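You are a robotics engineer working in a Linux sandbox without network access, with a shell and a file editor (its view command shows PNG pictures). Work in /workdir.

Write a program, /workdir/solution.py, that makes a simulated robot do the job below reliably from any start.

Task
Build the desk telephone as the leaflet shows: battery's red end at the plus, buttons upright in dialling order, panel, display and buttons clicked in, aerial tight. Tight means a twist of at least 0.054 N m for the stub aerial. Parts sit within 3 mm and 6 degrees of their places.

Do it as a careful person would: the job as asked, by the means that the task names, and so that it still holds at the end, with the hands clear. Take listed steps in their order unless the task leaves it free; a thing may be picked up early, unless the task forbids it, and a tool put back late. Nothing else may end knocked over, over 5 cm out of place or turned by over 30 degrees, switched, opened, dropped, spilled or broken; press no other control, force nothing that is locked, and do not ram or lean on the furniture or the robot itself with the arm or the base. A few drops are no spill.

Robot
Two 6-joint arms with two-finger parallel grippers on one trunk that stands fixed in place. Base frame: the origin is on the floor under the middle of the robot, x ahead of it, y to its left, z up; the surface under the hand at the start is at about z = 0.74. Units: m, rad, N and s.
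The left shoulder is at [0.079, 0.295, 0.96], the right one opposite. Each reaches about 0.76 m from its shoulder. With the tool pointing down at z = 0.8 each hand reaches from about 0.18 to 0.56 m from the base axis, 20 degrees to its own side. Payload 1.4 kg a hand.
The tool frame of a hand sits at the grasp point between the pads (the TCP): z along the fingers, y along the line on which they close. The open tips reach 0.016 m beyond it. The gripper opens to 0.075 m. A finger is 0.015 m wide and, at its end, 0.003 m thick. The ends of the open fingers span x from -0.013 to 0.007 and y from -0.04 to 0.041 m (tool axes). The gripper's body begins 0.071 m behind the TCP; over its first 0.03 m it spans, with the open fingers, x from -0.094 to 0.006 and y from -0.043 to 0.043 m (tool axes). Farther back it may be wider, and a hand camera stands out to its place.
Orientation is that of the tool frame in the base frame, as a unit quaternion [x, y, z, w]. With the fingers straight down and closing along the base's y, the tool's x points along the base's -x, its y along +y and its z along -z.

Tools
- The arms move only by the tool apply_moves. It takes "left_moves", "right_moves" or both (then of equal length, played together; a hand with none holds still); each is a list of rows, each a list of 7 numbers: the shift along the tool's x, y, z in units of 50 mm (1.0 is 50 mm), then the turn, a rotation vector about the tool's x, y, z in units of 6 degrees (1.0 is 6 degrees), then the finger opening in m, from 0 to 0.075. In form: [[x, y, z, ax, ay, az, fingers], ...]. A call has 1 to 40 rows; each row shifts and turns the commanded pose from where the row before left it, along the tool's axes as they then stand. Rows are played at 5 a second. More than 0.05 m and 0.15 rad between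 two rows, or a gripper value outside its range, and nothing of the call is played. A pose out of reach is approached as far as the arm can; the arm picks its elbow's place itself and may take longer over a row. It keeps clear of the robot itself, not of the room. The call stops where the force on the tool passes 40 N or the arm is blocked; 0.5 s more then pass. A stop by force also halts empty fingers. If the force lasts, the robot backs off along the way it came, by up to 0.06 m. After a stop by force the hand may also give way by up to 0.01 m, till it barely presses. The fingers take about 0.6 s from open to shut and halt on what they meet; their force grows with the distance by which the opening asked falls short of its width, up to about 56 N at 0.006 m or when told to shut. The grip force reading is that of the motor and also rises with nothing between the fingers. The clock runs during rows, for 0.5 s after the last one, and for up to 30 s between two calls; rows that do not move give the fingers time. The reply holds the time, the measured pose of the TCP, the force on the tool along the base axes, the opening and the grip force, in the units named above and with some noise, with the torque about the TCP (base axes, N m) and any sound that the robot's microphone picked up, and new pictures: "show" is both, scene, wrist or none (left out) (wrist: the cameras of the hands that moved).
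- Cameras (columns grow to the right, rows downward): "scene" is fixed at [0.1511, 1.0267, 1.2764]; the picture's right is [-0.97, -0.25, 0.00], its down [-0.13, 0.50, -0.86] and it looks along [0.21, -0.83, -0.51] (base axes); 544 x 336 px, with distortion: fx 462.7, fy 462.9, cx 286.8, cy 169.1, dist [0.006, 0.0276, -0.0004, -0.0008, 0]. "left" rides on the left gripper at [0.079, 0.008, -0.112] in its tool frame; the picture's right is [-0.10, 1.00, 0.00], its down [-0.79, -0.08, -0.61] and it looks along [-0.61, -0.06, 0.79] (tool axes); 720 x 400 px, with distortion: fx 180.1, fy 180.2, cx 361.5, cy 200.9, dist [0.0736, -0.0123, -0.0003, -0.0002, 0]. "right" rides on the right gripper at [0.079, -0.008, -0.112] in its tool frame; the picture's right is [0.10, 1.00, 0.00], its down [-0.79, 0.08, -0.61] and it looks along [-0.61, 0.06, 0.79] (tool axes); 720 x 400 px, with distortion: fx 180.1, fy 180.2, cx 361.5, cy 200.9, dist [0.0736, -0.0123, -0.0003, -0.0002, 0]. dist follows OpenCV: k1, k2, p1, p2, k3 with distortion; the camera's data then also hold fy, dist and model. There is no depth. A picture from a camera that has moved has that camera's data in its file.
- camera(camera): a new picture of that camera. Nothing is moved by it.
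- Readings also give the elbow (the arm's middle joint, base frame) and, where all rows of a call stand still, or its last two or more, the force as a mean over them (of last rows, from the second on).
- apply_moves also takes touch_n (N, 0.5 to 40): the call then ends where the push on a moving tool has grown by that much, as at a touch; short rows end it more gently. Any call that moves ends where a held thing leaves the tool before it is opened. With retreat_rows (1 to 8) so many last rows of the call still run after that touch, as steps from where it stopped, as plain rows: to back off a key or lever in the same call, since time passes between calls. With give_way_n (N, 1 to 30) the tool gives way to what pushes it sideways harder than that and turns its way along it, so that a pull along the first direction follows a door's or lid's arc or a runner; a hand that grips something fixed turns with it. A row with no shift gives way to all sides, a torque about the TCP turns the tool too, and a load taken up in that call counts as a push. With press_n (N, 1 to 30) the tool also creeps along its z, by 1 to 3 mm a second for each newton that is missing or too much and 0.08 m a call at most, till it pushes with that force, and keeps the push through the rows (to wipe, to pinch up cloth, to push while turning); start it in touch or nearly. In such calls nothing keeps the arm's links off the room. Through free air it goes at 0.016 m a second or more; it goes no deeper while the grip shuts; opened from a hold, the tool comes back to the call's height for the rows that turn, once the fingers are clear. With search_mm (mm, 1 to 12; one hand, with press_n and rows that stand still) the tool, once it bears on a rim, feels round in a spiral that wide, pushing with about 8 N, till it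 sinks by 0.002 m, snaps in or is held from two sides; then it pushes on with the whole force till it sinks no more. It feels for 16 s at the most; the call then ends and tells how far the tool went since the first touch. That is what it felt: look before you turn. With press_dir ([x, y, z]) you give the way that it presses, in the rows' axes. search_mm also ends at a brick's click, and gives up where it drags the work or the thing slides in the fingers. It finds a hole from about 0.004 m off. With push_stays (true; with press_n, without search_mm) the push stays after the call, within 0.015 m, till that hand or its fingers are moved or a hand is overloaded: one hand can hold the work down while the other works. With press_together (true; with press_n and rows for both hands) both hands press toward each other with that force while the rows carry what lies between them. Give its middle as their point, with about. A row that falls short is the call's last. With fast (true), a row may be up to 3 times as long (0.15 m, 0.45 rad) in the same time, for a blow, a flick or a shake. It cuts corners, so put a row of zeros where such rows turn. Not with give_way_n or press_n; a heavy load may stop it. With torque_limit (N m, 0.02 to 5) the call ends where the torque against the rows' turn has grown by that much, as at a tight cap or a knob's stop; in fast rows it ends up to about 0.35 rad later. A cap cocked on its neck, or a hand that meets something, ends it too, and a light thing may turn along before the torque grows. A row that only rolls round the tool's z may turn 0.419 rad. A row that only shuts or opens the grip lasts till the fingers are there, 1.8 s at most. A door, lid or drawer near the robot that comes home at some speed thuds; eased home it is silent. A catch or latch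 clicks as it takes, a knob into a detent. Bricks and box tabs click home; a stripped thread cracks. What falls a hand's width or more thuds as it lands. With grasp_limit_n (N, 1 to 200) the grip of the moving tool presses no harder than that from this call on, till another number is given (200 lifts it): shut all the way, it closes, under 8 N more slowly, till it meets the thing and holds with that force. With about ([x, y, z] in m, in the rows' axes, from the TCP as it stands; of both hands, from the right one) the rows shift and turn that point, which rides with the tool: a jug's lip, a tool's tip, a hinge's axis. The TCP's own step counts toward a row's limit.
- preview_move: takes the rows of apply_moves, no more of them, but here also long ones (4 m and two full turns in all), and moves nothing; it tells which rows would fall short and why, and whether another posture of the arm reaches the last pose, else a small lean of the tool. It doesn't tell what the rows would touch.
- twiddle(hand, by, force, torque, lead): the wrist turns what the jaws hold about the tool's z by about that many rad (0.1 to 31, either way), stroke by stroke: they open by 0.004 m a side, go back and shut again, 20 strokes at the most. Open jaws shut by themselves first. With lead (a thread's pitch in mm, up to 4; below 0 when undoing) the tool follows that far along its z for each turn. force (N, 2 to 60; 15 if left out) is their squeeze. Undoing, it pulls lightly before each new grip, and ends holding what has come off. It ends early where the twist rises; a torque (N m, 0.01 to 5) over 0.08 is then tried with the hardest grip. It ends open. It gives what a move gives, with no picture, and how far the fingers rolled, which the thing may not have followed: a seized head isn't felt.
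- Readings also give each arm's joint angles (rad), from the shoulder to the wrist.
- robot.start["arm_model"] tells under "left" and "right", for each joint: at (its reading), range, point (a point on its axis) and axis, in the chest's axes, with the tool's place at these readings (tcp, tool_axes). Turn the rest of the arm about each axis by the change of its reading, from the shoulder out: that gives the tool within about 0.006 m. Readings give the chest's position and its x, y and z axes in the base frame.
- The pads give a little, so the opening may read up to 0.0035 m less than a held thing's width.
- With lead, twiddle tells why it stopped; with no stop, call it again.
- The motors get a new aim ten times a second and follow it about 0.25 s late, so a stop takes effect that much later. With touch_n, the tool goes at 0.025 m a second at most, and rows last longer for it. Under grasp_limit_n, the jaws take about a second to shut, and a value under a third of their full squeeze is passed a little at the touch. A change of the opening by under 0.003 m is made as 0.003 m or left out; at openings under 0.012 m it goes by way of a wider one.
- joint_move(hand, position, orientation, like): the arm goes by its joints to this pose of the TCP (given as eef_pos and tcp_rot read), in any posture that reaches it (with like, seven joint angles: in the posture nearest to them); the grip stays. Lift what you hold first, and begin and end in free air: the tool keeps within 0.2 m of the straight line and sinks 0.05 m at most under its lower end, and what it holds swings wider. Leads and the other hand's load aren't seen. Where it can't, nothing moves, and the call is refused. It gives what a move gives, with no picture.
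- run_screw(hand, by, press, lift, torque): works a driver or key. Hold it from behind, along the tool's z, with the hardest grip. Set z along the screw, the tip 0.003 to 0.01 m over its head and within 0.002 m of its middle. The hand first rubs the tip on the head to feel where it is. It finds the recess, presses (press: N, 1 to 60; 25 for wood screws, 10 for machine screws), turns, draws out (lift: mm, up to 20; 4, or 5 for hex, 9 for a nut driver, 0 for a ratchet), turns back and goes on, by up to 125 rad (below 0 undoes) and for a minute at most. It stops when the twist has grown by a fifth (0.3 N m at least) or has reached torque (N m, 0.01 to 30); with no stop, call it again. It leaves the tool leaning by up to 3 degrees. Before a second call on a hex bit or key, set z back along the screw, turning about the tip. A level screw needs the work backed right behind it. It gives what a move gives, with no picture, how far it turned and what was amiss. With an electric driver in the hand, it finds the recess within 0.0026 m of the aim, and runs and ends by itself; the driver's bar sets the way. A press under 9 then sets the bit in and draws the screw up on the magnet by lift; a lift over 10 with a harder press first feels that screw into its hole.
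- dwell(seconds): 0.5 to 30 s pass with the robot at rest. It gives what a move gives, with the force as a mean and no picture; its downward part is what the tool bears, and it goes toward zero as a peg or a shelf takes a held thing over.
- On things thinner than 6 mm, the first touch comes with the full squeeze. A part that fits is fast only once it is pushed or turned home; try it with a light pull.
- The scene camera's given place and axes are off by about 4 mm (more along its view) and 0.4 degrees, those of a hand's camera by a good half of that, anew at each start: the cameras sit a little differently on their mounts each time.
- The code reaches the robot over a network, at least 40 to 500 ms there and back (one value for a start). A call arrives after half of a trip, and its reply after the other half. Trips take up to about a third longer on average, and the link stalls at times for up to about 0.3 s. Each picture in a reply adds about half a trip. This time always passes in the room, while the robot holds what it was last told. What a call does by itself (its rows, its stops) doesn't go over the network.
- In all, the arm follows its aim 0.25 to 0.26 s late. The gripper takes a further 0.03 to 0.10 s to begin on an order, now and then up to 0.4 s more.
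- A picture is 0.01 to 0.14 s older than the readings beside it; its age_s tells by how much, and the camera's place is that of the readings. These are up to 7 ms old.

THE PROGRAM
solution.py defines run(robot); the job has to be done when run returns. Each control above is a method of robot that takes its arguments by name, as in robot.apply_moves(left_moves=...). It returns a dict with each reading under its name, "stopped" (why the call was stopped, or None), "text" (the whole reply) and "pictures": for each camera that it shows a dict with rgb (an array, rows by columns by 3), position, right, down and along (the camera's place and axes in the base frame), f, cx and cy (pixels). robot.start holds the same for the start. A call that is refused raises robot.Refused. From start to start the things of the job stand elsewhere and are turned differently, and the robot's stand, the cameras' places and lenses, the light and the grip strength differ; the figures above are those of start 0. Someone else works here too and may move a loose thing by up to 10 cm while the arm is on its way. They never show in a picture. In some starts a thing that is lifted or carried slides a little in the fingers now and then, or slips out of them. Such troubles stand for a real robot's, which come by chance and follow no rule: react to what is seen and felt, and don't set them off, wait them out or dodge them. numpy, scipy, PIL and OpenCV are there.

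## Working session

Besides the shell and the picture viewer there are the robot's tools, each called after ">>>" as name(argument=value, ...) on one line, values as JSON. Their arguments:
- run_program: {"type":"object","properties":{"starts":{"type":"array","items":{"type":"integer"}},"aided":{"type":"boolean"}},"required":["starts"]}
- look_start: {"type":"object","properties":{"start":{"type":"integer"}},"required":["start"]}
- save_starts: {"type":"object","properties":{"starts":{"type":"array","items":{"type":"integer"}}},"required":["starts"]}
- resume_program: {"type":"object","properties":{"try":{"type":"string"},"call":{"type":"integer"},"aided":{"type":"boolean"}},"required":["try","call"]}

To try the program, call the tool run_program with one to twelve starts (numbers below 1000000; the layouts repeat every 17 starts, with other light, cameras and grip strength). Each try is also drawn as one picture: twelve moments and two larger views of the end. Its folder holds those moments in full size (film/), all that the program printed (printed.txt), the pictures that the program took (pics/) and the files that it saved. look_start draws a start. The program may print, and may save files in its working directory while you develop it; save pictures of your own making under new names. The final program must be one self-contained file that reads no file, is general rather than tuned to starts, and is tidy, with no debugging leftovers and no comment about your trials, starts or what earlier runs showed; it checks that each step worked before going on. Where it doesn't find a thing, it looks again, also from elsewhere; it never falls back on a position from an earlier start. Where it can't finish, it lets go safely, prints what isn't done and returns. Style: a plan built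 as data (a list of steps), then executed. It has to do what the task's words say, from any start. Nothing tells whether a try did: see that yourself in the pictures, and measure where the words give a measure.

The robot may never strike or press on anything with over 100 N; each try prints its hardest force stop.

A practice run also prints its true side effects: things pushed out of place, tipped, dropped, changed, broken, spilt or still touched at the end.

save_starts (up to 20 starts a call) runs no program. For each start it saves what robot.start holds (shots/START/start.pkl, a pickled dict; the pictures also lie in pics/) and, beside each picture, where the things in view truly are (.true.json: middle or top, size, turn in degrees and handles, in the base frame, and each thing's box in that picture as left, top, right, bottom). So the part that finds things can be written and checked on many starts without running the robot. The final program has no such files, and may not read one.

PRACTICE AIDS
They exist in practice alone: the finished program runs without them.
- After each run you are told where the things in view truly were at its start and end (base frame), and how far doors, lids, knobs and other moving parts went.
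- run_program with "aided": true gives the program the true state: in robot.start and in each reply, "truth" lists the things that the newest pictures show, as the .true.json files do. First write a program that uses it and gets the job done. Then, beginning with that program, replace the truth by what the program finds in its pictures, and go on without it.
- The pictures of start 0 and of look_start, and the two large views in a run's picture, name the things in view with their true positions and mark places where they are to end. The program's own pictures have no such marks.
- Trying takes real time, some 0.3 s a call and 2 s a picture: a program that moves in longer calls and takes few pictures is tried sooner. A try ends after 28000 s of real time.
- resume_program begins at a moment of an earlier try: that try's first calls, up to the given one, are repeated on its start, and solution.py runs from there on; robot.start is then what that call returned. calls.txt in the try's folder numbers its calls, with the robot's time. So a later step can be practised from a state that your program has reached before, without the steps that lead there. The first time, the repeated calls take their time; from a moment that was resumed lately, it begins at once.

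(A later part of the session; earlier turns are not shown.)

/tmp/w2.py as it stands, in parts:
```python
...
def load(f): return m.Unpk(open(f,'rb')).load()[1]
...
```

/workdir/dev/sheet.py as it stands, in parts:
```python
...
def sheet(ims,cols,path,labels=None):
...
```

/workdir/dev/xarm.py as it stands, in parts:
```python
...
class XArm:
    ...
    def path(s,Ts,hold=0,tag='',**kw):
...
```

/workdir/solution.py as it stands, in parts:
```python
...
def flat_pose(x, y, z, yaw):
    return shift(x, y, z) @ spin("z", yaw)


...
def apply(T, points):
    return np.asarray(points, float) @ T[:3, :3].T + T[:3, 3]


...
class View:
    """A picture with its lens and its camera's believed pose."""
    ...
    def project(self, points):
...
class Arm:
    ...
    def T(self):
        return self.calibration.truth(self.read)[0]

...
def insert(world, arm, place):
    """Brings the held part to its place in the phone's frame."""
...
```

>>> run_program(starts=[170,171,172,173,174,175])

```text
start 170: the program ran to its end; ended at 2233 s after 1015 calls; force stops 0; side effects: none; picture: runs/058_start170/film.png
truly, at the start (base frame, m): telephone base middle [0.381, 0.135, 0.758], turned -94.0 degrees; phone cell pack middle [0.211, 0.363, 0.752], turned -109.0 degrees; round loudspeaker middle [0.425, 0.558, 0.753], turned -55.0 degrees; main circuit board middle [0.498, -0.075, 0.759], turned -90.0 degrees; cordless handset middle [0.365, 0.448, 0.764], turned -90.0 degrees; keypad panel middle [0.365, 0.33, 0.758], turned -90.0 degrees; display unit middle [0.509, -0.261, 0.755], turned -55.0 degrees; number one button middle [0.273, -0.199, 0.753], turned -132.0 degrees; number two button middle [0.344, -0.098, 0.753], turned 53.0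 degrees; number three button middle [0.231, -0.085, 0.753], turned -68.0 degrees; number four button middle [0.364, -0.175, 0.753], turned 78.0 degrees; number five button middle [0.31, -0.082, 0.754], turned -97.0 degrees; number six button middle [0.414, -0.03, 0.754], turned -82.0 degrees; call button middle [0.324, 0.002, 0.753], turned 57.0 degrees; number seven button middle [0.38, -0.123, 0.753], turned 91.0 degrees; number eight button middle [0.232, 0.058, 0.753], turned 148.0 degrees
truly, at the end (base frame, m): telephone base middle [0.384, 0.123, 0.758], turned -97.0 degrees; cordless handset middle [0.392, 0.188, 0.78], turned -97.0 degrees; keypad panel middle [0.381, 0.094, 0.778], turned -97.0 degrees; display unit middle [0.442, 0.1, 0.789], turned -97.0 degrees; number one button middle [0.401, 0.142, 0.781], turned -97.0 degrees; number two button middle [0.397, 0.11, 0.781], turned -97.0 degrees; number three button middle [0.393, 0.078, 0.781], turned -97.0 degrees; number four button middle [0.374, 0.145, 0.781], turned -97.0 degrees; number five button middle [0.37, 0.113, 0.781], turned -97.0 degrees; number six button middle [0.366, 0.082, 0.781], turned -97.0 degrees; call button middle [0.389, 0.046, 0.781], turned -97.0 degrees; number seven button middle [0.347, 0.148, 0.781], turned -97.0 degrees; number eight button middle [0.343, 0.117, 0.781], turned -97.0 degrees; number nine button middle [0.339, 0.085, 0.781], turned -98.0 degrees; star button middle [0.32, 0.152, 0.781], turned -97.0 degrees; number zero button middle [0.316, 0.12, 0.781], turned -97.0 degrees
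Trouble on the way to fit button 6: the button 6 sits badly in the fingers.
The telephone is built.

start 171: the program ran to its end; ended at 1863 s after 951 calls; force stops 0; side effects: none; picture: runs/058_start171/film.png
truly, at the start (base frame, m): telephone base middle [0.515, 0.08, 0.758], turned -90.0 degrees; phone cell pack middle [0.389, 0.358, 0.752], turned -96.0 degrees; round loudspeaker middle [0.45, 0.416, 0.753], turned 118.0 degrees; main circuit board middle [0.648, -0.125, 0.759], turned -90.0 degrees; cordless handset middle [0.587, 0.402, 0.764], turned -96.0 degrees; keypad panel middle [0.515, 0.28, 0.758], turned -90.0 degrees; display unit middle [0.413, -0.329, 0.755], turned 43.0 degrees; number one button middle [0.395, -0.244, 0.753], turned -166.0 degrees; number two button middle [0.512, -0.132, 0.754], turned -86.0 degrees; number three button middle [0.376, -0.12, 0.753], turned 81.0 degrees; number four button middle [0.496, -0.263, 0.753], turned 172.0 degrees; number five button middle [0.46, -0.132, 0.754], turned -97.0 degrees; number six button middle [0.565, -0.041, 0.753], turned 99.0 degrees; call button middle [0.46, -0.08, 0.754], turned -87.0 degrees; number seven button middle [0.532, -0.187, 0.753], turned -42.0 degrees; number eight button middle [0.361, -0.008, 0.753], turned -33.0 degrees
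truly, at the end (base frame, m): telephone base middle [0.453, 0.112, 0.758], turned 179.0 degrees; cordless handset middle [0.52, 0.111, 0.78], turned 179.0 degrees; keypad panel middle [0.424, 0.112, 0.778], turned 179.0 degrees; display unit middle [0.438, 0.052, 0.789], turned 180.0 degrees; number one button middle [0.474, 0.098, 0.781], turned 180.0 degrees; number two button middle [0.442, 0.098, 0.781], turned 179.0 degrees; number three button middle [0.41, 0.099, 0.781], turned 179.0 degrees; number four button middle [0.474, 0.125, 0.781], turned 179.0 degrees; number five button middle [0.443, 0.125, 0.781], turned 179.0 degrees; number six button middle [0.411, 0.126, 0.781], turned 180.0 degrees; call button middle [0.378, 0.099, 0.781], turned 179.0 degrees; number seven button middle [0.475, 0.152, 0.781], turned 179.0 degrees; number eight button middle [0.443, 0.152, 0.781], turned -180.0 degrees; number nine button middle [0.411, 0.153, 0.781], turned 179.0 degrees; star button middle [0.475, 0.179, 0.781], turned 179.0 degrees; number zero button middle [0.443, 0.179, 0.781], turned 179.0 degrees
Looking for the button 4.
The telephone is built.

start 172: the program ran to its end; ended at 1722 s after 832 calls; force stops 0; side effects: none; picture: runs/058_start172/film.png
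truly, at the start (base frame, m): telephone base middle [0.465, -0.02, 0.758], turned -90.0 degrees; phone cell pack middle [0.364, 0.308, 0.752], turned -77.0 degrees; round loudspeaker middle [0.325, 0.38, 0.753], turned -3.0 degrees; main circuit board middle [0.598, -0.225, 0.759], turned -90.0 degrees; cordless handset middle [0.505, 0.387, 0.764], turned 72.0 degrees; keypad panel middle [0.465, 0.18, 0.758], turned -90.0 degrees; display unit middle [0.445, -0.392, 0.755], turned -179.0 degrees; number one button middle [0.332, -0.33, 0.753], turned 50.0 degrees; number two button middle [0.478, -0.233, 0.753], turned 171.0 degrees; number three button middle [0.373, -0.252, 0.753], turned 176.0 degrees; number four button middle [0.448, -0.318, 0.753], turned -178.0 degrees; number five button middle [0.41, -0.232, 0.754], turned -97.0 degrees; number six button middle [0.5, -0.155, 0.753], turned 7.0 degrees; call button middle [0.393, -0.161, 0.753], turned 106.0 degrees; number seven button middle [0.462, -0.284, 0.754], turned -96.0 degrees; number eight button middle [0.317, -0.157, 0.753], turned 28.0 degrees
truly, at the end (base frame, m): telephone base middle [0.414, -0.037, 0.758], turned -166.0 degrees; cordless handset middle [0.478, -0.021, 0.78], turned 14.0 degrees; keypad panel middle [0.386, -0.044, 0.778], turned -166.0 degrees; display unit middle [0.414, -0.099, 0.789], turned -166.0 degrees; number one button middle [0.437, -0.045, 0.781], turned -164.0 degrees; number two button middle [0.406, -0.053, 0.781], turned -166.0 degrees; number three button middle [0.375, -0.061, 0.781], turned -165.0 degrees; number four button middle [0.431, -0.019, 0.781], turned -165.0 degrees; number five button middle [0.4, -0.027, 0.781], turned -167.0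 degrees; number six button middle [0.369, -0.035, 0.781], turned -167.0 degrees; call button middle [0.344, -0.069, 0.781], turned -166.0 degrees; number seven button middle [0.424, 0.007, 0.781], turned -166.0 degrees; number eight button middle [0.393, -0.001, 0.781], turned -165.0 degrees; number nine button middle [0.362, -0.008, 0.781], turned -165.0 degrees; star button middle [0.418, 0.033, 0.781], turned -166.0 degrees; number zero button middle [0.387, 0.026, 0.781], turned -166.0 degrees
Looking for the button 8.
The telephone is built.

start 173: the program ran to its end; ended at 2136 s after 1063 calls; force stops 0; side effects: none; picture: runs/058_start173/film.png
truly, at the start (base frame, m): telephone base middle [0.507, 0.075, 0.758], turned 158.0 degrees; phone cell pack middle [0.521, 0.404, 0.752], turned -23.0 degrees; round loudspeaker middle [0.44, 0.477, 0.753], turned -159.0 degrees; main circuit board middle [0.648, -0.125, 0.759], turned -90.0 degrees; cordless handset middle [0.619, 0.472, 0.764], turned -19.0 degrees; keypad panel middle [0.515, 0.28, 0.758], turned -90.0 degrees; display unit middle [0.659, -0.239, 0.755], turned -96.0 degrees; number one button middle [0.428, -0.218, 0.753], turned -85.0 degrees; number two button middle [0.531, -0.124, 0.753], turned 75.0 degrees; number three button middle [0.408, -0.132, 0.754], turned -91.0 degrees; number four button middle [0.542, -0.23, 0.753], turned -115.0 degrees; number five button middle [0.46, -0.132, 0.754], turned -97.0 degrees; number six button middle [0.586, -0.082, 0.753], turned 174.0 degrees; call button middle [0.46, -0.08, 0.754], turned -87.0 degrees; number seven button middle [0.512, -0.184, 0.754], turned -96.0 degrees; number eight button middle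 [0.343, -0.003, 0.75], turned 164.0 degrees
truly, at the end (base frame, m): telephone base middle [0.454, 0.106, 0.758], turned -180.0 degrees; cordless handset middle [0.521, 0.106, 0.78], turned -180.0 degrees; keypad panel middle [0.425, 0.106, 0.778], turned -180.0 degrees; display unit middle [0.44, 0.046, 0.789], turned -179.0 degrees; number one button middle [0.475, 0.092, 0.781], turned 180.0 degrees; number two button middle [0.443, 0.092, 0.781], turned -179.0 degrees; number three button middle [0.411, 0.092, 0.781], turned -180.0 degrees; number four button middle [0.475, 0.119, 0.781], turned -180.0 degrees; number five button middle [0.443, 0.119, 0.781], turned -180.0 degrees; number six button middle [0.411, 0.119, 0.781], turned -179.0 degrees; call button middle [0.379, 0.092, 0.781], turned -180.0 degrees; number seven button middle [0.475, 0.146, 0.781], turned -179.0 degrees; number eight button middle [0.443, 0.146, 0.781], turned -180.0 degrees; number nine button middle [0.411, 0.146, 0.781], turned -180.0 degrees; star button middle [0.475, 0.173, 0.781], turned -179.0 degrees; number zero button middle [0.443, 0.173, 0.781], turned 180.0 degrees
Looking for the display.
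The telephone is built.

start 174: the program ran to its end; ended at 1605 s after 763 calls; force stops 0; side effects: none; picture: runs/058_start174/film.png
truly, at the start (base frame, m): telephone base middle [0.465, -0.07, 0.758], turned -90.0 degrees; phone cell pack middle [0.324, 0.216, 0.752], turned -137.0 degrees; round loudspeaker middle [0.302, 0.042, 0.753], turned -168.0 degrees; main circuit board middle [0.598, -0.275, 0.759], turned -90.0 degrees; cordless handset middle [0.513, 0.286, 0.764], turned -50.0 degrees; keypad panel middle [0.465, 0.13, 0.758], turned -90.0 degrees; display unit middle [0.624, -0.441, 0.755], turned -72.0 degrees; number one button middle [0.342, -0.386, 0.753], turned -18.0 degrees; number two button middle [0.462, -0.282, 0.754], turned -86.0 degrees; number three button middle [0.345, -0.267, 0.753], turned -108.0 degrees; number four button middle [0.462, -0.386, 0.754], turned -89.0 degrees; number five button middle [0.41, -0.282, 0.754], turned -97.0 degrees; number six button middle [0.512, -0.252, 0.753], turned 7.0 degrees; call button middle [0.41, -0.23, 0.754], turned -87.0 degrees; number seven button middle [0.462, -0.334, 0.754], turned -96.0 degrees; number eight button middle [0.338, -0.151, 0.753], turned -150.0 degrees
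truly, at the end (base frame, m): telephone base middle [0.448, -0.104, 0.758], turned -163.0 degrees; cordless handset middle [0.512, -0.085, 0.78], turned -163.0 degrees; keypad panel middle [0.42, -0.112, 0.778], turned -163.0 degrees; display unit middle [0.451, -0.165, 0.789], turned -163.0 degrees; number one button middle [0.472, -0.111, 0.781], turned -163.0 degrees; number two button middle [0.441, -0.12, 0.781], turned -163.0 degrees; number three button middle [0.411, -0.129, 0.781], turned -163.0 degrees; number four button middle [0.464, -0.085, 0.781], turned -163.0 degrees; number five button middle [0.433, -0.094, 0.781], turned -163.0 degrees; number six button middle [0.403, -0.104, 0.781], turned -163.0 degrees; call button middle [0.38, -0.139, 0.781], turned -162.0 degrees; number seven button middle [0.456, -0.059, 0.781], turned -163.0 degrees; number eight button middle [0.425, -0.068, 0.781], turned -163.0 degrees; number nine button middle [0.395, -0.078, 0.781], turned -163.0 degrees; star button middle [0.448, -0.033, 0.781], turned -164.0 degrees; number zero button middle [0.418, -0.043, 0.781], turned -163.0 degrees
The telephone is built.

start 175: the program ran to its end; ended at 1823 s after 932 calls; force stops 0; side effects: none; picture: runs/058_start175/film.png
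truly, at the start (base frame, m): telephone base middle [0.49, 0.085, 0.758], turned -2.0 degrees; phone cell pack middle [0.379, 0.391, 0.752], turned -25.0 degrees; round loudspeaker middle [0.328, 0.477, 0.753], turned -16.0 degrees; main circuit board middle [0.545, -0.139, 0.759], turned -90.0 degrees; cordless handset middle [0.265, 0.356, 0.764], turned -175.0 degrees; keypad panel middle [0.411, 0.266, 0.758], turned -90.0 degrees; display unit middle [0.351, -0.322, 0.755], turned -18.0 degrees; number one button middle [0.305, -0.25, 0.754], turned -94.0 degrees; number two button middle [0.409, -0.146, 0.754], turned -86.0 degrees; number three button middle [0.314, -0.176, 0.753], turned 26.0 degrees; number four button middle [0.452, -0.227, 0.753], turned 120.0 degrees; number five button middle [0.379, -0.148, 0.753], turned 103.0 degrees; number six button middle [0.471, -0.077, 0.753], turned 111.0 degrees; call button middle [0.385, -0.057, 0.753], turned 37.0 degrees; number seven button middle [0.409, -0.198, 0.754], turned -96.0 degrees; number eight button middle [0.253, -0.055, 0.753], turned -89.0 degrees
truly, at the end (base frame, m): telephone base middle [0.351, 0.068, 0.758], turned -88.0 degrees; cordless handset middle [0.349, 0.135, 0.78], turned 92.0 degrees; keypad panel middle [0.352, 0.039, 0.778], turned -88.0 degrees; display unit middle [0.411, 0.056, 0.789], turned -88.0 degrees; number one button middle [0.364, 0.09, 0.781], turned -88.0 degrees; number two button middle [0.365, 0.058, 0.781], turned -87.0 degrees; number three button middle [0.366, 0.026, 0.781], turned -88.0 degrees; number four button middle [0.337, 0.089, 0.781], turned -88.0 degrees; number five button middle [0.338, 0.057, 0.781], turned -88.0 degrees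; number six button middle [0.339, 0.025, 0.781], turned -88.0 degrees; call button middle [0.368, -0.006, 0.781], turned -88.0 degrees; number seven button middle [0.31, 0.088, 0.781], turned -88.0 degrees; number eight button middle [0.311, 0.056, 0.781], turned -88.0 degrees; number nine button middle [0.312, 0.024, 0.781], turned -88.0 degrees; star button middle [0.283, 0.087, 0.781], turned -88.0 degrees; number zero button middle [0.284, 0.055, 0.781], turned -88.0 degrees
Looking for the button 8.
The telephone is built.
```

```bash
cd /workdir; ls runs/058_start170 | head; ls runs/058_start170/film; head -c 900 runs/058_start170/calls.txt; echo; grep -c . runs/058_start170/calls.txt; grep -n torque runs/058_start170/calls.txt | tail -6 | cut -c1-300; ls dev
```

```text
calls.txt
film
film.png
pics
printed.txt
solution.py
00_0s.png
01_51s.png
02_127s.png
03_205s.png
04_320s.png
05_500s.png
06_813s.png
07_1009s.png
08_1243s.png
09_1535s.png
10_1894s.png
11_2233s.png
1 3.1 s apply_moves
2 5.8 s apply_moves
3 6.9 s apply_moves
4 10.4 s apply_moves
5 11.5 s apply_moves
6 15.4 s apply_moves
7 16.4 s apply_moves
8 20.6 s apply_moves
9 21.6 s apply_moves
10 27.8 s apply_moves
11 28.8 s apply_moves
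12 32.9 s apply_moves
13 34.0 s apply_moves
14 37.1 s apply_moves
15 38.1 s apply_moves
16 43.7 s apply_moves
17 46.2 s apply_moves
18 47.3 s apply_moves
19 50.9 s apply_moves
20 51.9 s apply_moves
21 55.9 s apply_moves
22 56.9 s apply_moves
23 61.0 s apply_moves
24 62.1 s apply_moves
25 68.2 s apply_moves
26 69.2 s apply_moves
27 73.6 s apply_moves
28 74.6 s apply_moves
29 77.8 s apply_moves
30 78.8 s apply_moves
31 112.6 s apply_moves
32 115.5 s apply_moves
33 116.6 s apply_moves
34 118.3 s apply_moves
35 119.7 s apply_moves
36 122.2 s apply_moves
37 124.2 s apply_moves
38 125.3 s apply_moves
39 126.6 s apply_moves
40 131.7 s apply_moves
41 132.7 s apply_moves
1015
at_trouble.py
ba.py
ba0.py
c_drops.py
calls.py
data.py
ex1.py
ex10.py
ex11.py
ex12.py
ex2.py
ex3.py
ex4.py
ex5.py
ex6.py
ex7.py
ex8.py
ex9.py
exlib.py
g_collect.py
g_collect8.py
g_make.py
grips.py
harness.py
held_collect.py
ins.py
kin0.py
known0.py
lib0.py
load.py
mk.sh
models.py
n.sh
pv.py
r_collect.py
r_eval.py
replay.py
resume.sh
save.sh
sheet.py
snap.py
state.py
t_drift.py
t_drift2.py
t_drop.py
t_eight.py
t_false.py
t_find.py
t_fing.py
t_fing2.py
t_hand.py
t_heap.py
t_held.py
t_held2.py
t_held3.py
t_held4.py
t_lag.py
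t_lag2.py
t_look.py
t_over.py
t_ph.py
t_plan.py
t_rails.py
t_read.py
t_sup.py
t_why.py
t_why2.py
t_why3.py
track.py
tw_lib.py
tw_lib2.py
v5.py
vis0.py
widths.py
x_aer.py
x_drop.py
x_flip.py
x_slip.py
x_slip2.py
xarm.py
```

View /workdir/runs/058_start170/film.png

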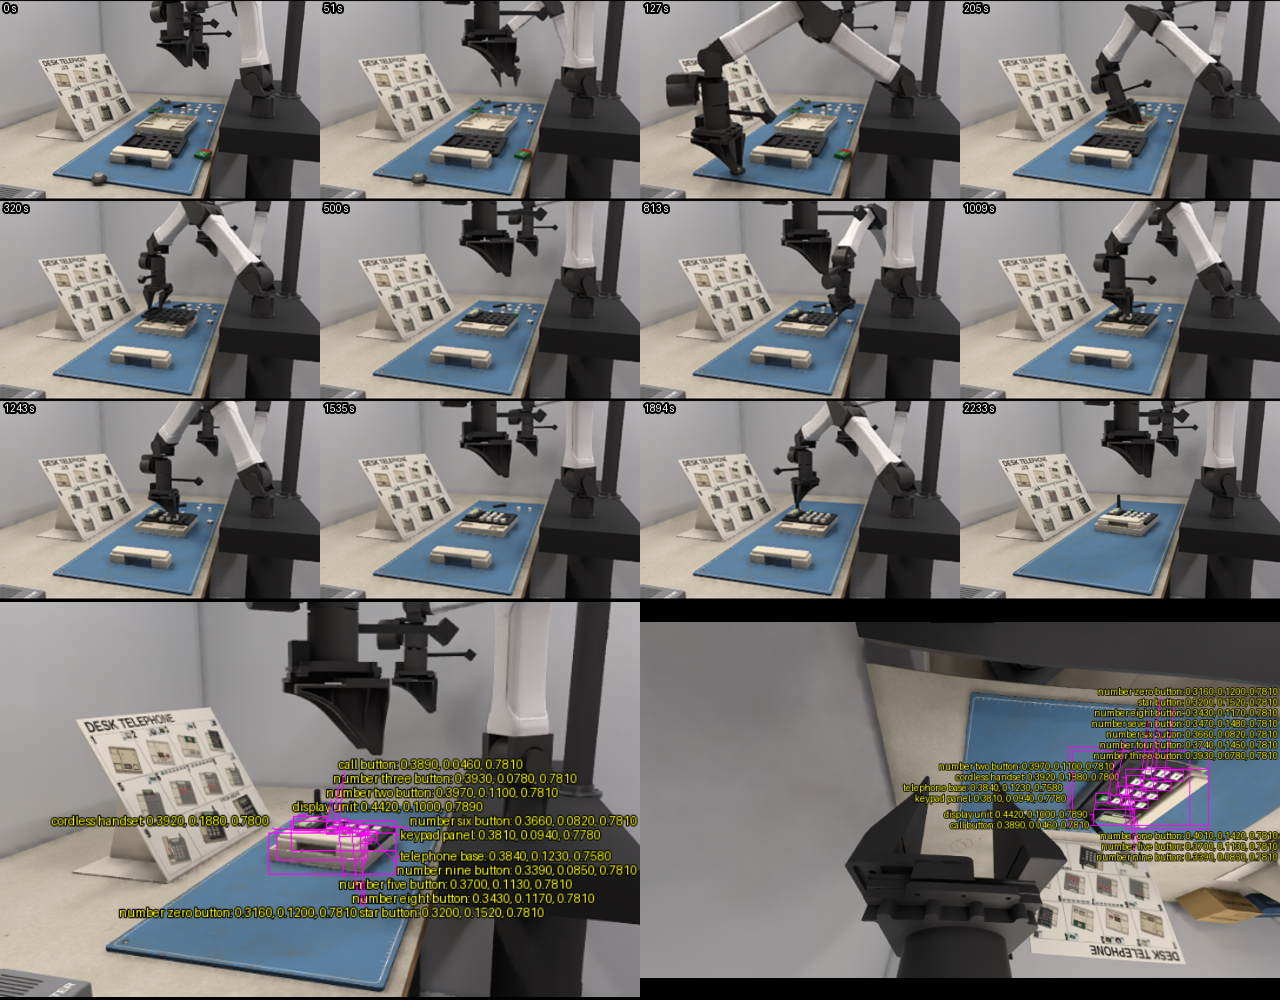

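```bash
cd /workdir; ls runs/058_start170/pics | sed -n '1,8p'; ls runs/058_start170/pics | wc -l; cat runs/058_start170/pics/$(ls runs/058_start170/pics | grep json | sed -n 50p); cat dev/sheet.py
```

```text
000_left.json
000_left.png
000_right.json
000_right.png
000_scene.json
000_scene.png
004_left.json
004_left.png
558
{"position": [0.2966, 0.1463, 0.9257], "right": [0.1812, 0.9793, -0.0905], "down": [0.9279, -0.1397, 0.3459], "along": [0.326, -0.1467, -0.9339], "f": 180.1, "cx": 361.5, "cy": 200.9, "fy": 180.2, "dist": [0.0736, -0.0123, -0.0003, -0.0002, 0], "model": "radial", "age_s": 0.034}import pickle,cv2,numpy as np
def pics(run):
    out=[]
    for tag,side,cp,cR,r in pickle.load(open(f'/workdir/runs/{run}/log.pkl','rb')):
        if side in r.get('pictures',{}): out.append((tag,side,r))
    return out
def sheet(ims,cols,path,labels=None):
    h=max(i.shape[0] for i in ims);w=max(i.shape[1] for i in ims)
    rows=-(-len(ims)//cols);S=np.zeros((rows*h,cols*w,3),np.uint8)
    for k,i in enumerate(ims):
        i=np.ascontiguousarray(i[...,::-1] if i.ndim==3 else np.dstack([i]*3))
        if labels is not None: cv2.putText(i,str(labels[k]),(3,14),0,0.5,(0,255,255),1,cv2.LINE_AA)
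        S[k//cols*h:k//cols*h+i.shape[0],k%cols*w:k%cols*w+i.shape[1]]=i
    cv2.imwrite(path,S)
```

```bash
cd /workdir; cat > dev/check.py <<'E'
"check.py run:x,y,yaw …: level top views of the open phone (battery), the keypad and a side view of the aerial, from a try's own pictures"
import sys,glob,json,cv2,numpy as np,importlib.util
sys.path.insert(0,'/workdir/dev'); from sheet import sheet
spec=importlib.util.spec_from_file_location('m','/workdir/runs/058_start170/solution.py'); m=importlib.util.module_from_spec(spec); spec.loader.exec_module(m)
ims=[];labels=[]
for arg in sys.argv[1:]:
    run,p=arg.split(':'); x,y,yaw=map(float,p.split(',')); P=m.flat_pose(x,y,0.746,yaw)
    fs=sorted(glob.glob(f'/workdir/runs/*_start{run}/pics/*.png'),key=lambda f:(f.split('/')[3],int(f.split('/')[-1].split('_')[0])))
    fs=[f for f in fs if f.split('/')[3]==fs[-1].split('/')[3] and 'scene' not in f]
    def view(f): return m.View({**json.load(open(f[:-3]+'json')),'rgb':cv2.imread(f)[...,::-1]})
    def top(v,z,c,r,n=330):
        g=np.dstack([*np.meshgrid(np.linspace(c[0]-r,c[0]+r,n),np.linspace(c[1]+r,c[1]-r,n)),np.full((n,n),z)])*1e-3
        return cv2.remap(v.rgb,v.project(m.apply(P,g)).astype(np.float32),None,cv2.INTER_CUBIC)
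    def colours(im):
        r,g,b=np.moveaxis(im.astype(float)+8,2,0); return ((r>1.8*g)&(r>1.8*b)).mean(),((g>1.35*r)&(g>1.15*b)).mean()
    def near(v,c): return np.linalg.norm(v.T[:3,3]-m.apply(P,np.array(c)*1e-3))
    vs=[view(f) for f in fs[:110]]
    sc=[(min(colours(top(v,17,(2,-42),40,60))[0],0.05)*colours(top(v,12,(29,44),45,60))[1]*(near(v,(2,-42,17))<0.25),k) for k,v in enumerate(vs)]
    k=max(sc)[1]; ims.append(top(vs[k],14,(20,0),100)); labels.append(run+' '+fs[k].split('/')[-1][:4])
    late=[view(f) for f in fs[-4:]]
    for v,f in zip(late[-2:],fs[-2:]):
        ims.append(top(v,43,(10,0),115)); labels.append(f.split('/')[-1][:4])
    best=None
    for f in fs[-9:-3]:
        v=view(f); c=m.apply(P,np.array([79,74,45])*1e-3)
        if near(v,(79,74,45))<0.2: best=v,f,c
    if best:
        v,f,c=best; u,w=v.project(c[None])[0].astype(int); im=np.pad(v.rgb,((55,55),(55,55),(0,0)))[w:w+110,u:u+110][::-1,::-1]
        ims.append(cv2.resize(im,(330,330),interpolation=cv2.INTER_CUBIC)); labels.append(f.split('/')[-1][:4])
    else: ims.append(ims[-1]*0); labels.append('')
sheet([(255*(i/255.)**.75).astype(np.uint8) for i in ims],4,'/tmp/a.png',labels)
E
python dev/check.py 170:0.384,0.123,-97 171:0.453,0.112,179 172:0.414,-0.037,-166 173:0.454,0.106,180 174:0.448,-0.104,-163 175:0.351,0.068,-88
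```

```text
(no output)
```

View /tmp/a.png

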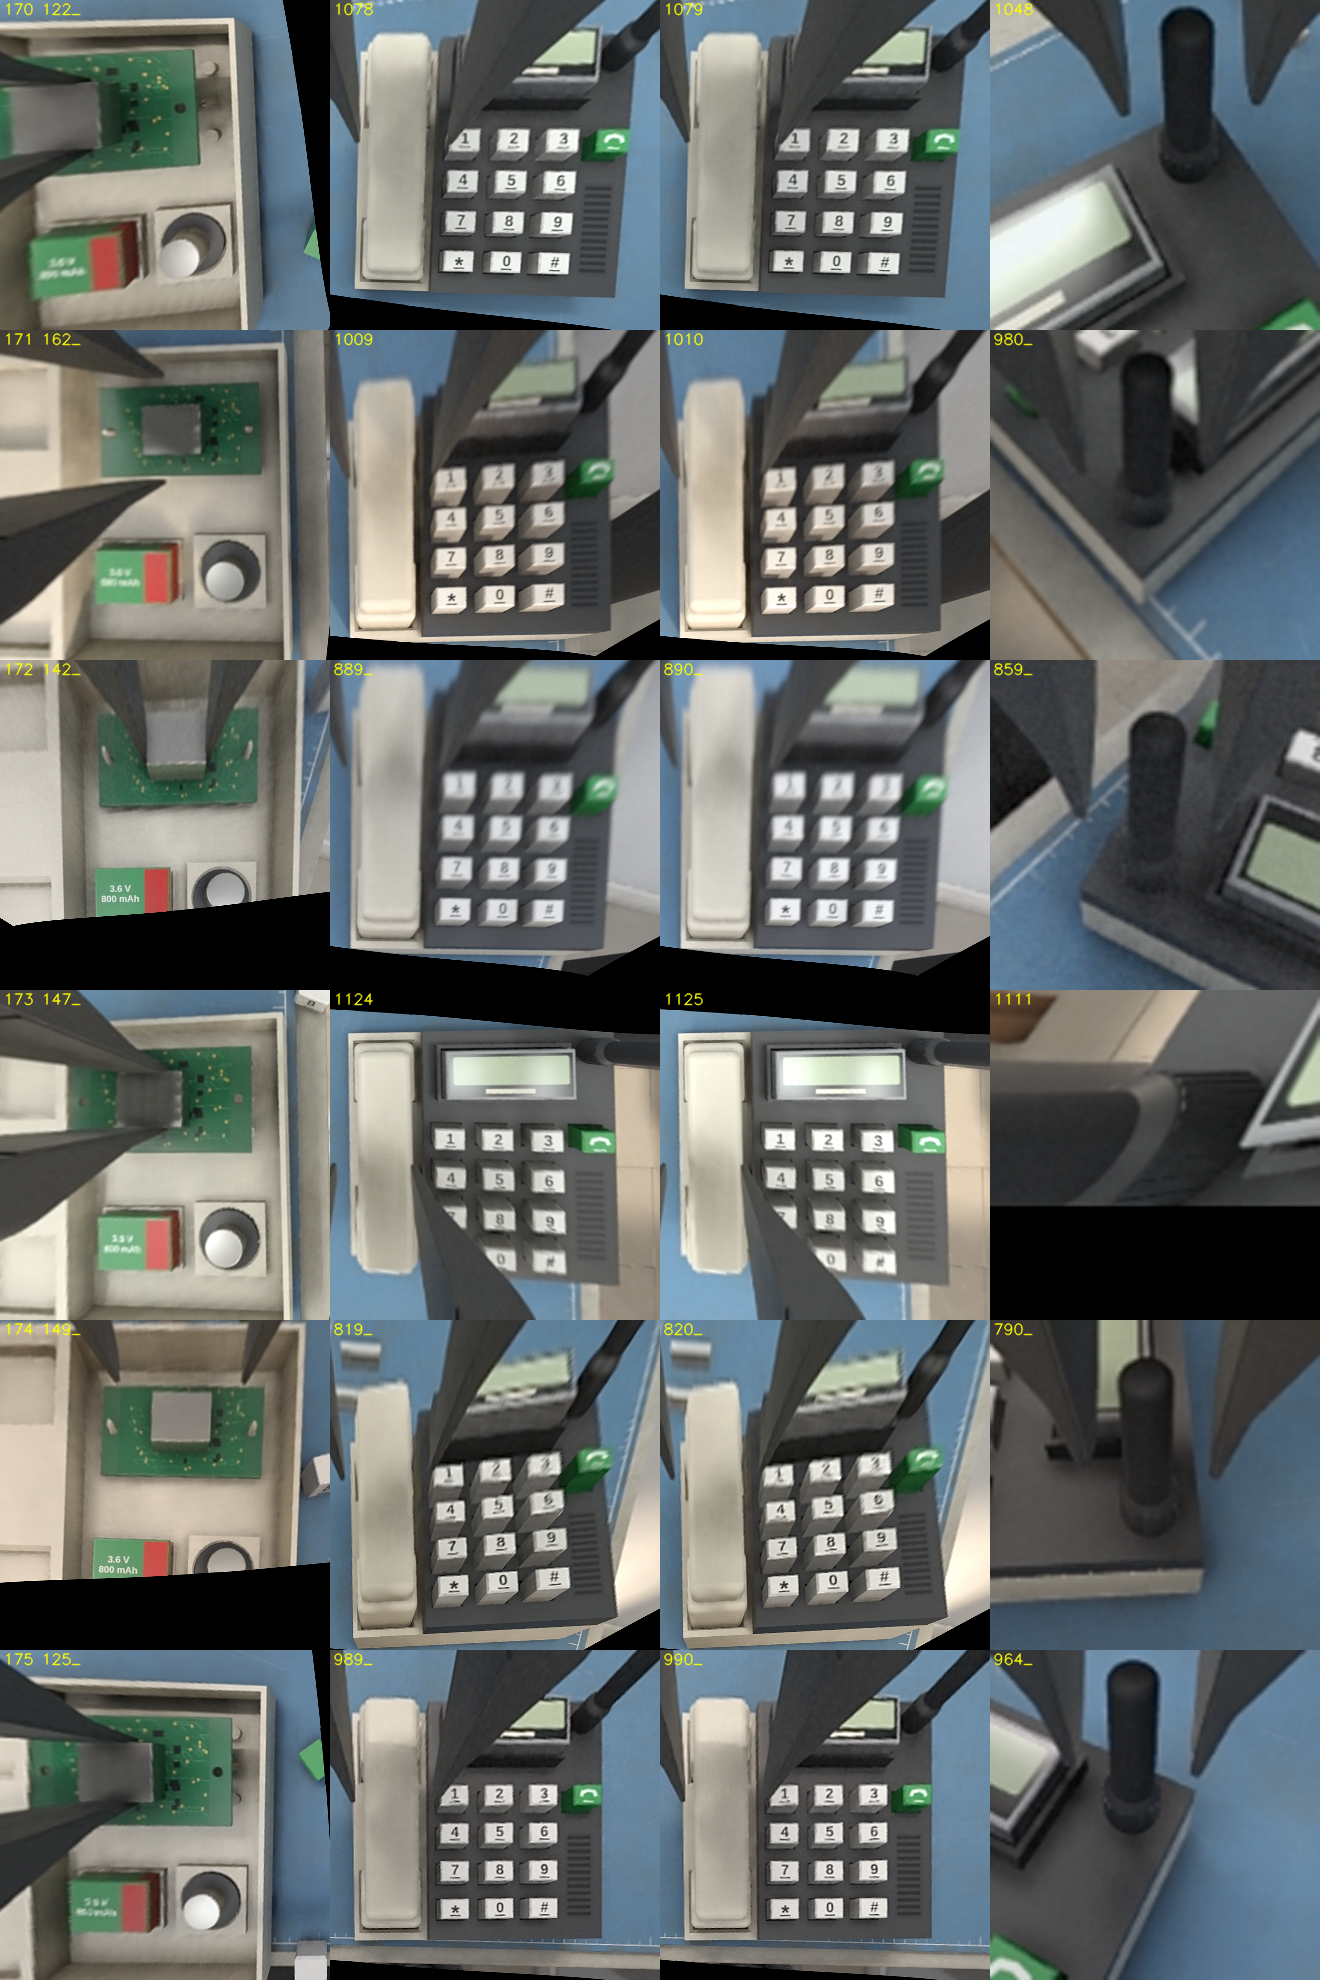

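```bash
cd /workdir; md5sum solution.py; wc solution.py; ls runs | tail -3
```

```text
27c80f903255fe9dc5d25f04d9fdb7ce  solution.py
  2758  17627 141635 solution.py
058_start173
058_start174
058_start175
```

>>> run_program(starts=[176,177,178,179,180,181])

```text
start 176: the program ran to its end; ended at 1647 s after 833 calls; force stops 0; side effects: none; picture: runs/059_start176/film.png
truly, at the start (base frame, m): telephone base middle [0.365, 0.08, 0.758], turned -90.0 degrees; phone cell pack middle [0.465, 0.479, 0.752], turned 137.0 degrees; round loudspeaker middle [0.211, 0.512, 0.753], turned -23.0 degrees; main circuit board middle [0.498, -0.125, 0.759], turned -90.0 degrees; cordless handset middle [0.334, 0.402, 0.764], turned 92.0 degrees; keypad panel middle [0.365, 0.28, 0.758], turned -90.0 degrees; display unit middle [0.479, -0.312, 0.755], turned 9.0 degrees; number one button middle [0.258, -0.236, 0.754], turned -94.0 degrees; number two button middle [0.362, -0.132, 0.754], turned -86.0 degrees; number three button middle [0.258, -0.132, 0.754], turned -91.0 degrees; number four button middle [0.362, -0.236, 0.754], turned -89.0 degrees; number five button middle [0.31, -0.132, 0.754], turned -97.0 degrees; number six button middle [0.43, -0.088, 0.753], turned 103.0 degrees; call button middle [0.28, -0.039, 0.753], turned 12.0 degrees; number seven button middle [0.362, -0.184, 0.754], turned -96.0 degrees; number eight button middle [0.202, -0.107, 0.752], turned -43.0 degrees
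truly, at the end (base frame, m): telephone base middle [0.355, 0.076, 0.758], turned 168.0 degrees; cordless handset middle [0.421, 0.063, 0.78], turned -12.0 degrees; keypad panel middle [0.327, 0.082, 0.778], turned 168.0 degrees; display unit middle [0.328, 0.021, 0.789], turned 168.0 degrees; number one button middle [0.373, 0.058, 0.781], turned 168.0 degrees; number two button middle [0.342, 0.065, 0.781], turned 168.0 degrees; number three button middle [0.31, 0.072, 0.781], turned 168.0 degrees; number four button middle [0.379, 0.085, 0.781], turned 168.0 degrees; number five button middle [0.347, 0.091, 0.781], turned 168.0 degrees; number six button middle [0.316, 0.098, 0.781], turned 168.0 degrees; call button middle [0.279, 0.078, 0.781], turned 168.0 degrees; number seven button middle [0.384, 0.111, 0.781], turned 168.0 degrees; number eight button middle [0.353, 0.118, 0.781], turned 168.0 degrees; number nine button middle [0.322, 0.124, 0.781], turned 168.0 degrees; star button middle [0.39, 0.137, 0.781], turned 168.0 degrees; number zero button middle [0.359, 0.144, 0.781], turned 167.0 degrees
The telephone is built.

start 177: the program ran to its end; ended at 1873 s after 874 calls; force stops 0; side effects: none; picture: runs/059_start177/film.png
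truly, at the start (base frame, m): telephone base middle [0.465, 0.03, 0.758], turned -90.0 degrees; phone cell pack middle [0.353, 0.434, 0.752], turned 20.0 degrees; round loudspeaker middle [0.321, 0.265, 0.753], turned 138.0 degrees; main circuit board middle [0.598, -0.175, 0.759], turned -90.0 degrees; cordless handset middle [0.585, 0.386, 0.764], turned 40.0 degrees; keypad panel middle [0.465, 0.23, 0.758], turned -90.0 degrees; display unit middle [0.384, -0.387, 0.755], turned 102.0 degrees; number one button middle [0.358, -0.286, 0.754], turned -94.0 degrees; number two button middle [0.448, -0.191, 0.753], turned -43.0 degrees; number three button middle [0.361, -0.2, 0.753], turned 95.0 degrees; number four button middle [0.496, -0.261, 0.753], turned 149.0 degrees; number five button middle [0.41, -0.182, 0.754], turned -97.0 degrees; number six button middle [0.519, -0.115, 0.753], turned 15.0 degrees; call button middle [0.384, -0.135, 0.753], turned 172.0 degrees; number seven button middle [0.488, -0.219, 0.753], turned 172.0 degrees; number eight button middle [0.306, -0.047, 0.753], turned -41.0 degrees
truly, at the end (base frame, m): telephone base middle [0.435, -0.003, 0.758], turned -134.0 degrees; cordless handset middle [0.481, 0.045, 0.78], turned 46.0 degrees; keypad panel middle [0.414, -0.023, 0.778], turned -135.0 degrees; display unit middle [0.467, -0.056, 0.789], turned -134.0 degrees; number one button middle [0.459, 0.002, 0.781], turned -134.0 degrees; number two button middle [0.437, -0.02, 0.781], turned -134.0 degrees; number three button middle [0.415, -0.043, 0.781], turned -135.0 degrees; number four button middle [0.44, 0.021, 0.781], turned -135.0 degrees; number five button middle [0.418, -0.002, 0.781], turned -135.0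 degrees; number six button middle [0.395, -0.024, 0.781], turned -134.0 degrees; call button middle [0.392, -0.066, 0.781], turned -136.0 degrees; number seven button middle [0.421, 0.04, 0.781], turned -134.0 degrees; number eight button middle [0.398, 0.017, 0.781], turned -134.0 degrees; number nine button middle [0.376, -0.005, 0.781], turned -134.0 degrees; star button middle [0.402, 0.059, 0.781], turned -134.0 degrees; number zero button middle [0.379, 0.036, 0.781], turned -134.0 degrees
Trouble on the way to fit button 1: the button 1 is not where it was.
Looking for the button 1.
The telephone is built.

start 178: the program ran to its end; ended at 1751 s after 918 calls; force stops 0; side effects: none; picture: runs/059_start178/film.png
truly, at the start (base frame, m): telephone base middle [0.44, -0.032, 0.758], turned -176.0 degrees; phone cell pack middle [0.395, 0.295, 0.752], turned -51.0 degrees; round loudspeaker middle [0.495, 0.417, 0.751], turned 0.0 degrees; main circuit board middle [0.648, -0.225, 0.759], turned -90.0 degrees; cordless handset middle [0.515, 0.298, 0.764], turned -90.0 degrees; keypad panel middle [0.515, 0.18, 0.758], turned -90.0 degrees; display unit middle [0.625, -0.35, 0.755], turned -75.0 degrees; number one button middle [0.408, -0.336, 0.754], turned -94.0 degrees; number two button middle [0.512, -0.232, 0.754], turned -86.0 degrees; number three button middle [0.424, -0.22, 0.753], turned -33.0 degrees; number four button middle [0.546, -0.328, 0.753], turned 2.0 degrees; number five button middle [0.46, -0.232, 0.754], turned -97.0 degrees; number six button middle [0.589, -0.149, 0.753], turned -163.0 degrees; call button middle [0.46, -0.18, 0.754], turned -87.0 degrees; number seven button middle [0.5, -0.28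, 0.753], turned 111.0 degrees; number eight button middle [0.362, -0.177, 0.753], turned -82.0 degrees
truly, at the end (base frame, m): telephone base middle [0.437, -0.031, 0.758], turned -179.0 degrees; cordless handset middle [0.504, -0.03, 0.78], turned -179.0 degrees; keypad panel middle [0.408, -0.032, 0.778], turned -179.0 degrees; display unit middle [0.423, -0.092, 0.789], turned -179.0 degrees; number one button middle [0.458, -0.045, 0.781], turned -180.0 degrees; number two button middle [0.426, -0.045, 0.781], turned -179.0 degrees; number three button middle [0.394, -0.046, 0.781], turned -179.0 degrees; number four button middle [0.458, -0.018, 0.781], turned -179.0 degrees; number five button middle [0.426, -0.018, 0.781], turned -179.0 degrees; number six button middle [0.394, -0.019, 0.781], turned -178.0 degrees; call button middle [0.362, -0.047, 0.781], turned -179.0 degrees; number seven button middle [0.457, 0.009, 0.781], turned -180.0 degrees; number eight button middle [0.425, 0.009, 0.781], turned -179.0 degrees; number nine button middle [0.393, 0.008, 0.781], turned -179.0 degrees; star button middle [0.457, 0.036, 0.781], turned -178.0 degrees; number zero button middle [0.424, 0.035, 0.781], turned -179.0 degrees
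Looking for the display.
Looking for the aerial.
The telephone is built.

start 179: the program ran to its end; ended at 2093 s after 1005 calls; force stops 0; side effects: none; picture: runs/059_start179/film.png
truly, at the start (base frame, m): telephone base middle [0.402, 0.018, 0.758], turned -174.0 degrees; phone cell pack middle [0.42, 0.43, 0.752], turned 89.0 degrees; round loudspeaker middle [0.312, 0.471, 0.751], turned -34.0 degrees; main circuit board middle [0.598, -0.175, 0.759], turned -90.0 degrees; cordless handset middle [0.465, 0.348, 0.764], turned -90.0 degrees; keypad panel middle [0.465, 0.23, 0.758], turned -90.0 degrees; display unit middle [0.599, -0.399, 0.755], turned 71.0 degrees; number one button middle [0.375, -0.274, 0.753], turned -61.0 degrees; number two button middle [0.462, -0.182, 0.754], turned -86.0 degrees; number three button middle [0.358, -0.182, 0.754], turned -91.0 degrees; number four button middle [0.462, -0.286, 0.754], turned -89.0 degrees; number five button middle [0.41, -0.182, 0.754], turned -97.0 degrees; number six button middle [0.535, -0.156, 0.753], turned 40.0 degrees; call button middle [0.423, -0.106, 0.753], turned -170.0 degrees; number seven button middle [0.462, -0.234, 0.754], turned -96.0 degrees; number eight button middle [0.322, -0.153, 0.753], turned 119.0 degrees
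truly, at the end (base frame, m): telephone base middle [0.417, 0.044, 0.758], turned 168.0 degrees; cordless handset middle [0.482, 0.03, 0.78], turned -12.0 degrees; keypad panel middle [0.389, 0.05, 0.778], turned 168.0 degrees; display unit middle [0.39, -0.011, 0.789], turned 168.0 degrees; number one button middle [0.435, 0.026, 0.781], turned 166.0 degrees; number two button middle [0.404, 0.033, 0.781], turned 168.0 degrees; number three button middle [0.372, 0.04, 0.781], turned 167.0 degrees; number four button middle [0.441, 0.052, 0.781], turned 168.0 degrees; number five button middle [0.409, 0.059, 0.781], turned 168.0 degrees; number six button middle [0.378, 0.066, 0.781], turned 168.0 degrees; call button middle [0.341, 0.046, 0.781], turned 168.0 degrees; number seven button middle [0.446, 0.079, 0.781], turned 168.0 degrees; number eight button middle [0.415, 0.085, 0.781], turned 168.0 degrees; number nine button middle [0.384, 0.092, 0.781], turned 168.0 degrees; star button middle [0.452, 0.105, 0.781], turned 168.0 degrees; number zero button middle [0.421, 0.112, 0.781], turned 168.0 degrees
Trouble on the way to fit the board: the right arm can't reach there.
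Trouble on the way to fit the display: the right arm can't reach there.
Looking for the display.
Trouble on the way to fit button call: the button call is not where it was.
Looking for the button call.
Trouble on the way to stand the aerial on its stud: the aerial is not where it was.
The telephone is built.

start 180: the program ran to its end; ended at 2099 s after 1135 calls; force stops 0; side effects: none; picture: runs/059_start180/film.png
truly, at the start (base frame, m): telephone base middle [0.537, 0.127, 0.758], turned -156.0 degrees; phone cell pack middle [0.344, 0.19, 0.752], turned -86.0 degrees; round loudspeaker middle [0.36, 0.52, 0.753], turned 74.0 degrees; main circuit board middle [0.598, -0.075, 0.759], turned -90.0 degrees; cordless handset middle [0.539, 0.538, 0.762], turned 12.0 degrees; keypad panel middle [0.465, 0.33, 0.758], turned -90.0 degrees; display unit middle [0.569, -0.279, 0.755], turned -39.0 degrees; number one button middle [0.348, -0.175, 0.753], turned -110.0 degrees; number two button middle [0.462, -0.082, 0.754], turned -86.0 degrees; number three button middle [0.358, -0.082, 0.754], turned -91.0 degrees; number four button middle [0.474, -0.212, 0.753], turned 77.0 degrees; number five button middle [0.41, -0.082, 0.754], turned -97.0 degrees; number six button middle [0.514, -0.03, 0.754], turned -82.0 degrees; call button middle [0.396, -0.027, 0.753], turned 70.0 degrees; number seven button middle [0.462, -0.134, 0.754], turned -96.0 degrees; number eight button middle [0.313, -0.062, 0.753], turned 121.0 degrees
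truly, at the end (base frame, m): telephone base middle [0.483, 0.156, 0.758], turned -177.0 degrees; cordless handset middle [0.548, 0.159, 0.78], turned -177.0 degrees; keypad panel middle [0.454, 0.155, 0.778], turned -177.0 degrees; display unit middle [0.471, 0.095, 0.789], turned -177.0 degrees; number one button middle [0.505, 0.143, 0.781], turned -177.0 degrees; number two button middle [0.473, 0.141, 0.781], turned -177.0 degrees; number three button middle [0.441, 0.14, 0.781], turned -177.0 degrees; number four button middle [0.503, 0.17, 0.781], turned -177.0 degrees; number five button middle [0.471, 0.168, 0.781], turned -177.0 degrees; number six button middle [0.439, 0.167, 0.781], turned -178.0 degrees; call button middle [0.409, 0.138, 0.781], turned -177.0 degrees; number seven button middle [0.502, 0.197, 0.781], turned -176.0 degrees; number eight button middle [0.47, 0.195, 0.781], turned -177.0 degrees; number nine button middle [0.438, 0.194, 0.781], turned -176.0 degrees; star button middle [0.5, 0.224, 0.781], turned -177.0 degrees; number zero button middle [0.468, 0.222, 0.781], turned -177.0 degrees
Trouble on the way to fit button 7: the button 7 does not go in.
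The telephone is built.

start 181: the program ran to its end; ended at 1688 s after 872 calls; force stops 0; side effects: none; picture: runs/059_start181/film.png
truly, at the start (base frame, m): telephone base middle [0.415, 0.03, 0.758], turned -90.0 degrees; phone cell pack middle [0.382, 0.407, 0.752], turned -17.0 degrees; round loudspeaker middle [0.275, 0.406, 0.753], turned -179.0 degrees; main circuit board middle [0.548, -0.175, 0.759], turned -90.0 degrees; cordless handset middle [0.509, 0.404, 0.764], turned 8.0 degrees; keypad panel middle [0.373, 0.236, 0.758], turned -93.0 degrees; display unit middle [0.519, -0.308, 0.755], turned -144.0 degrees; number one button middle [0.308, -0.286, 0.754], turned -94.0 degrees; number two button middle [0.432, -0.178, 0.753], turned -5.0 degrees; number three button middle [0.29, -0.184, 0.753], turned 8.0 degrees; number four button middle [0.412, -0.286, 0.754], turned -89.0 degrees; number five button middle [0.36, -0.182, 0.754], turned -97.0 degrees; number six button middle [0.49, -0.157, 0.753], turned -173.0 degrees; call button middle [0.354, -0.105, 0.753], turned -111.0 degrees; number seven button middle [0.396, -0.213, 0.753], turned 159.0 degrees; number eight button middle [0.262, -0.103, 0.753], turned 153.0 degrees
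truly, at the end (base frame, m): telephone base middle [0.385, 0.025, 0.758], turned -119.0 degrees; cordless handset middle [0.417, 0.084, 0.78], turned -119.0 degrees; keypad panel middle [0.371, 0.0, 0.779], turned -119.0 degrees; display unit middle [0.43, -0.017, 0.79], turned -119.0 degrees; number one button middle [0.408, 0.037, 0.782], turned -119.0 degrees; number two button middle [0.392, 0.009, 0.782], turned -119.0 degrees; number three button middle [0.376, -0.019, 0.782], turned -120.0 degrees; number four button middle [0.384, 0.05, 0.782], turned -120.0 degrees; number five button middle [0.369, 0.022, 0.782], turned -119.0 degrees; number six button middle [0.353, -0.006, 0.782], turned -119.0 degrees; call button middle [0.361, -0.047, 0.782], turned -119.0 degrees; number seven button middle [0.361, 0.063, 0.782], turned -119.0 degrees; number eight button middle [0.345, 0.035, 0.782], turned -118.0 degrees; number nine button middle [0.329, 0.007, 0.782], turned -119.0 degrees; star button middle [0.337, 0.076, 0.782], turned -119.0 degrees; number zero button middle [0.321, 0.048, 0.782], turned -119.0 degrees
Looking for the button #.
The telephone is built.
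```

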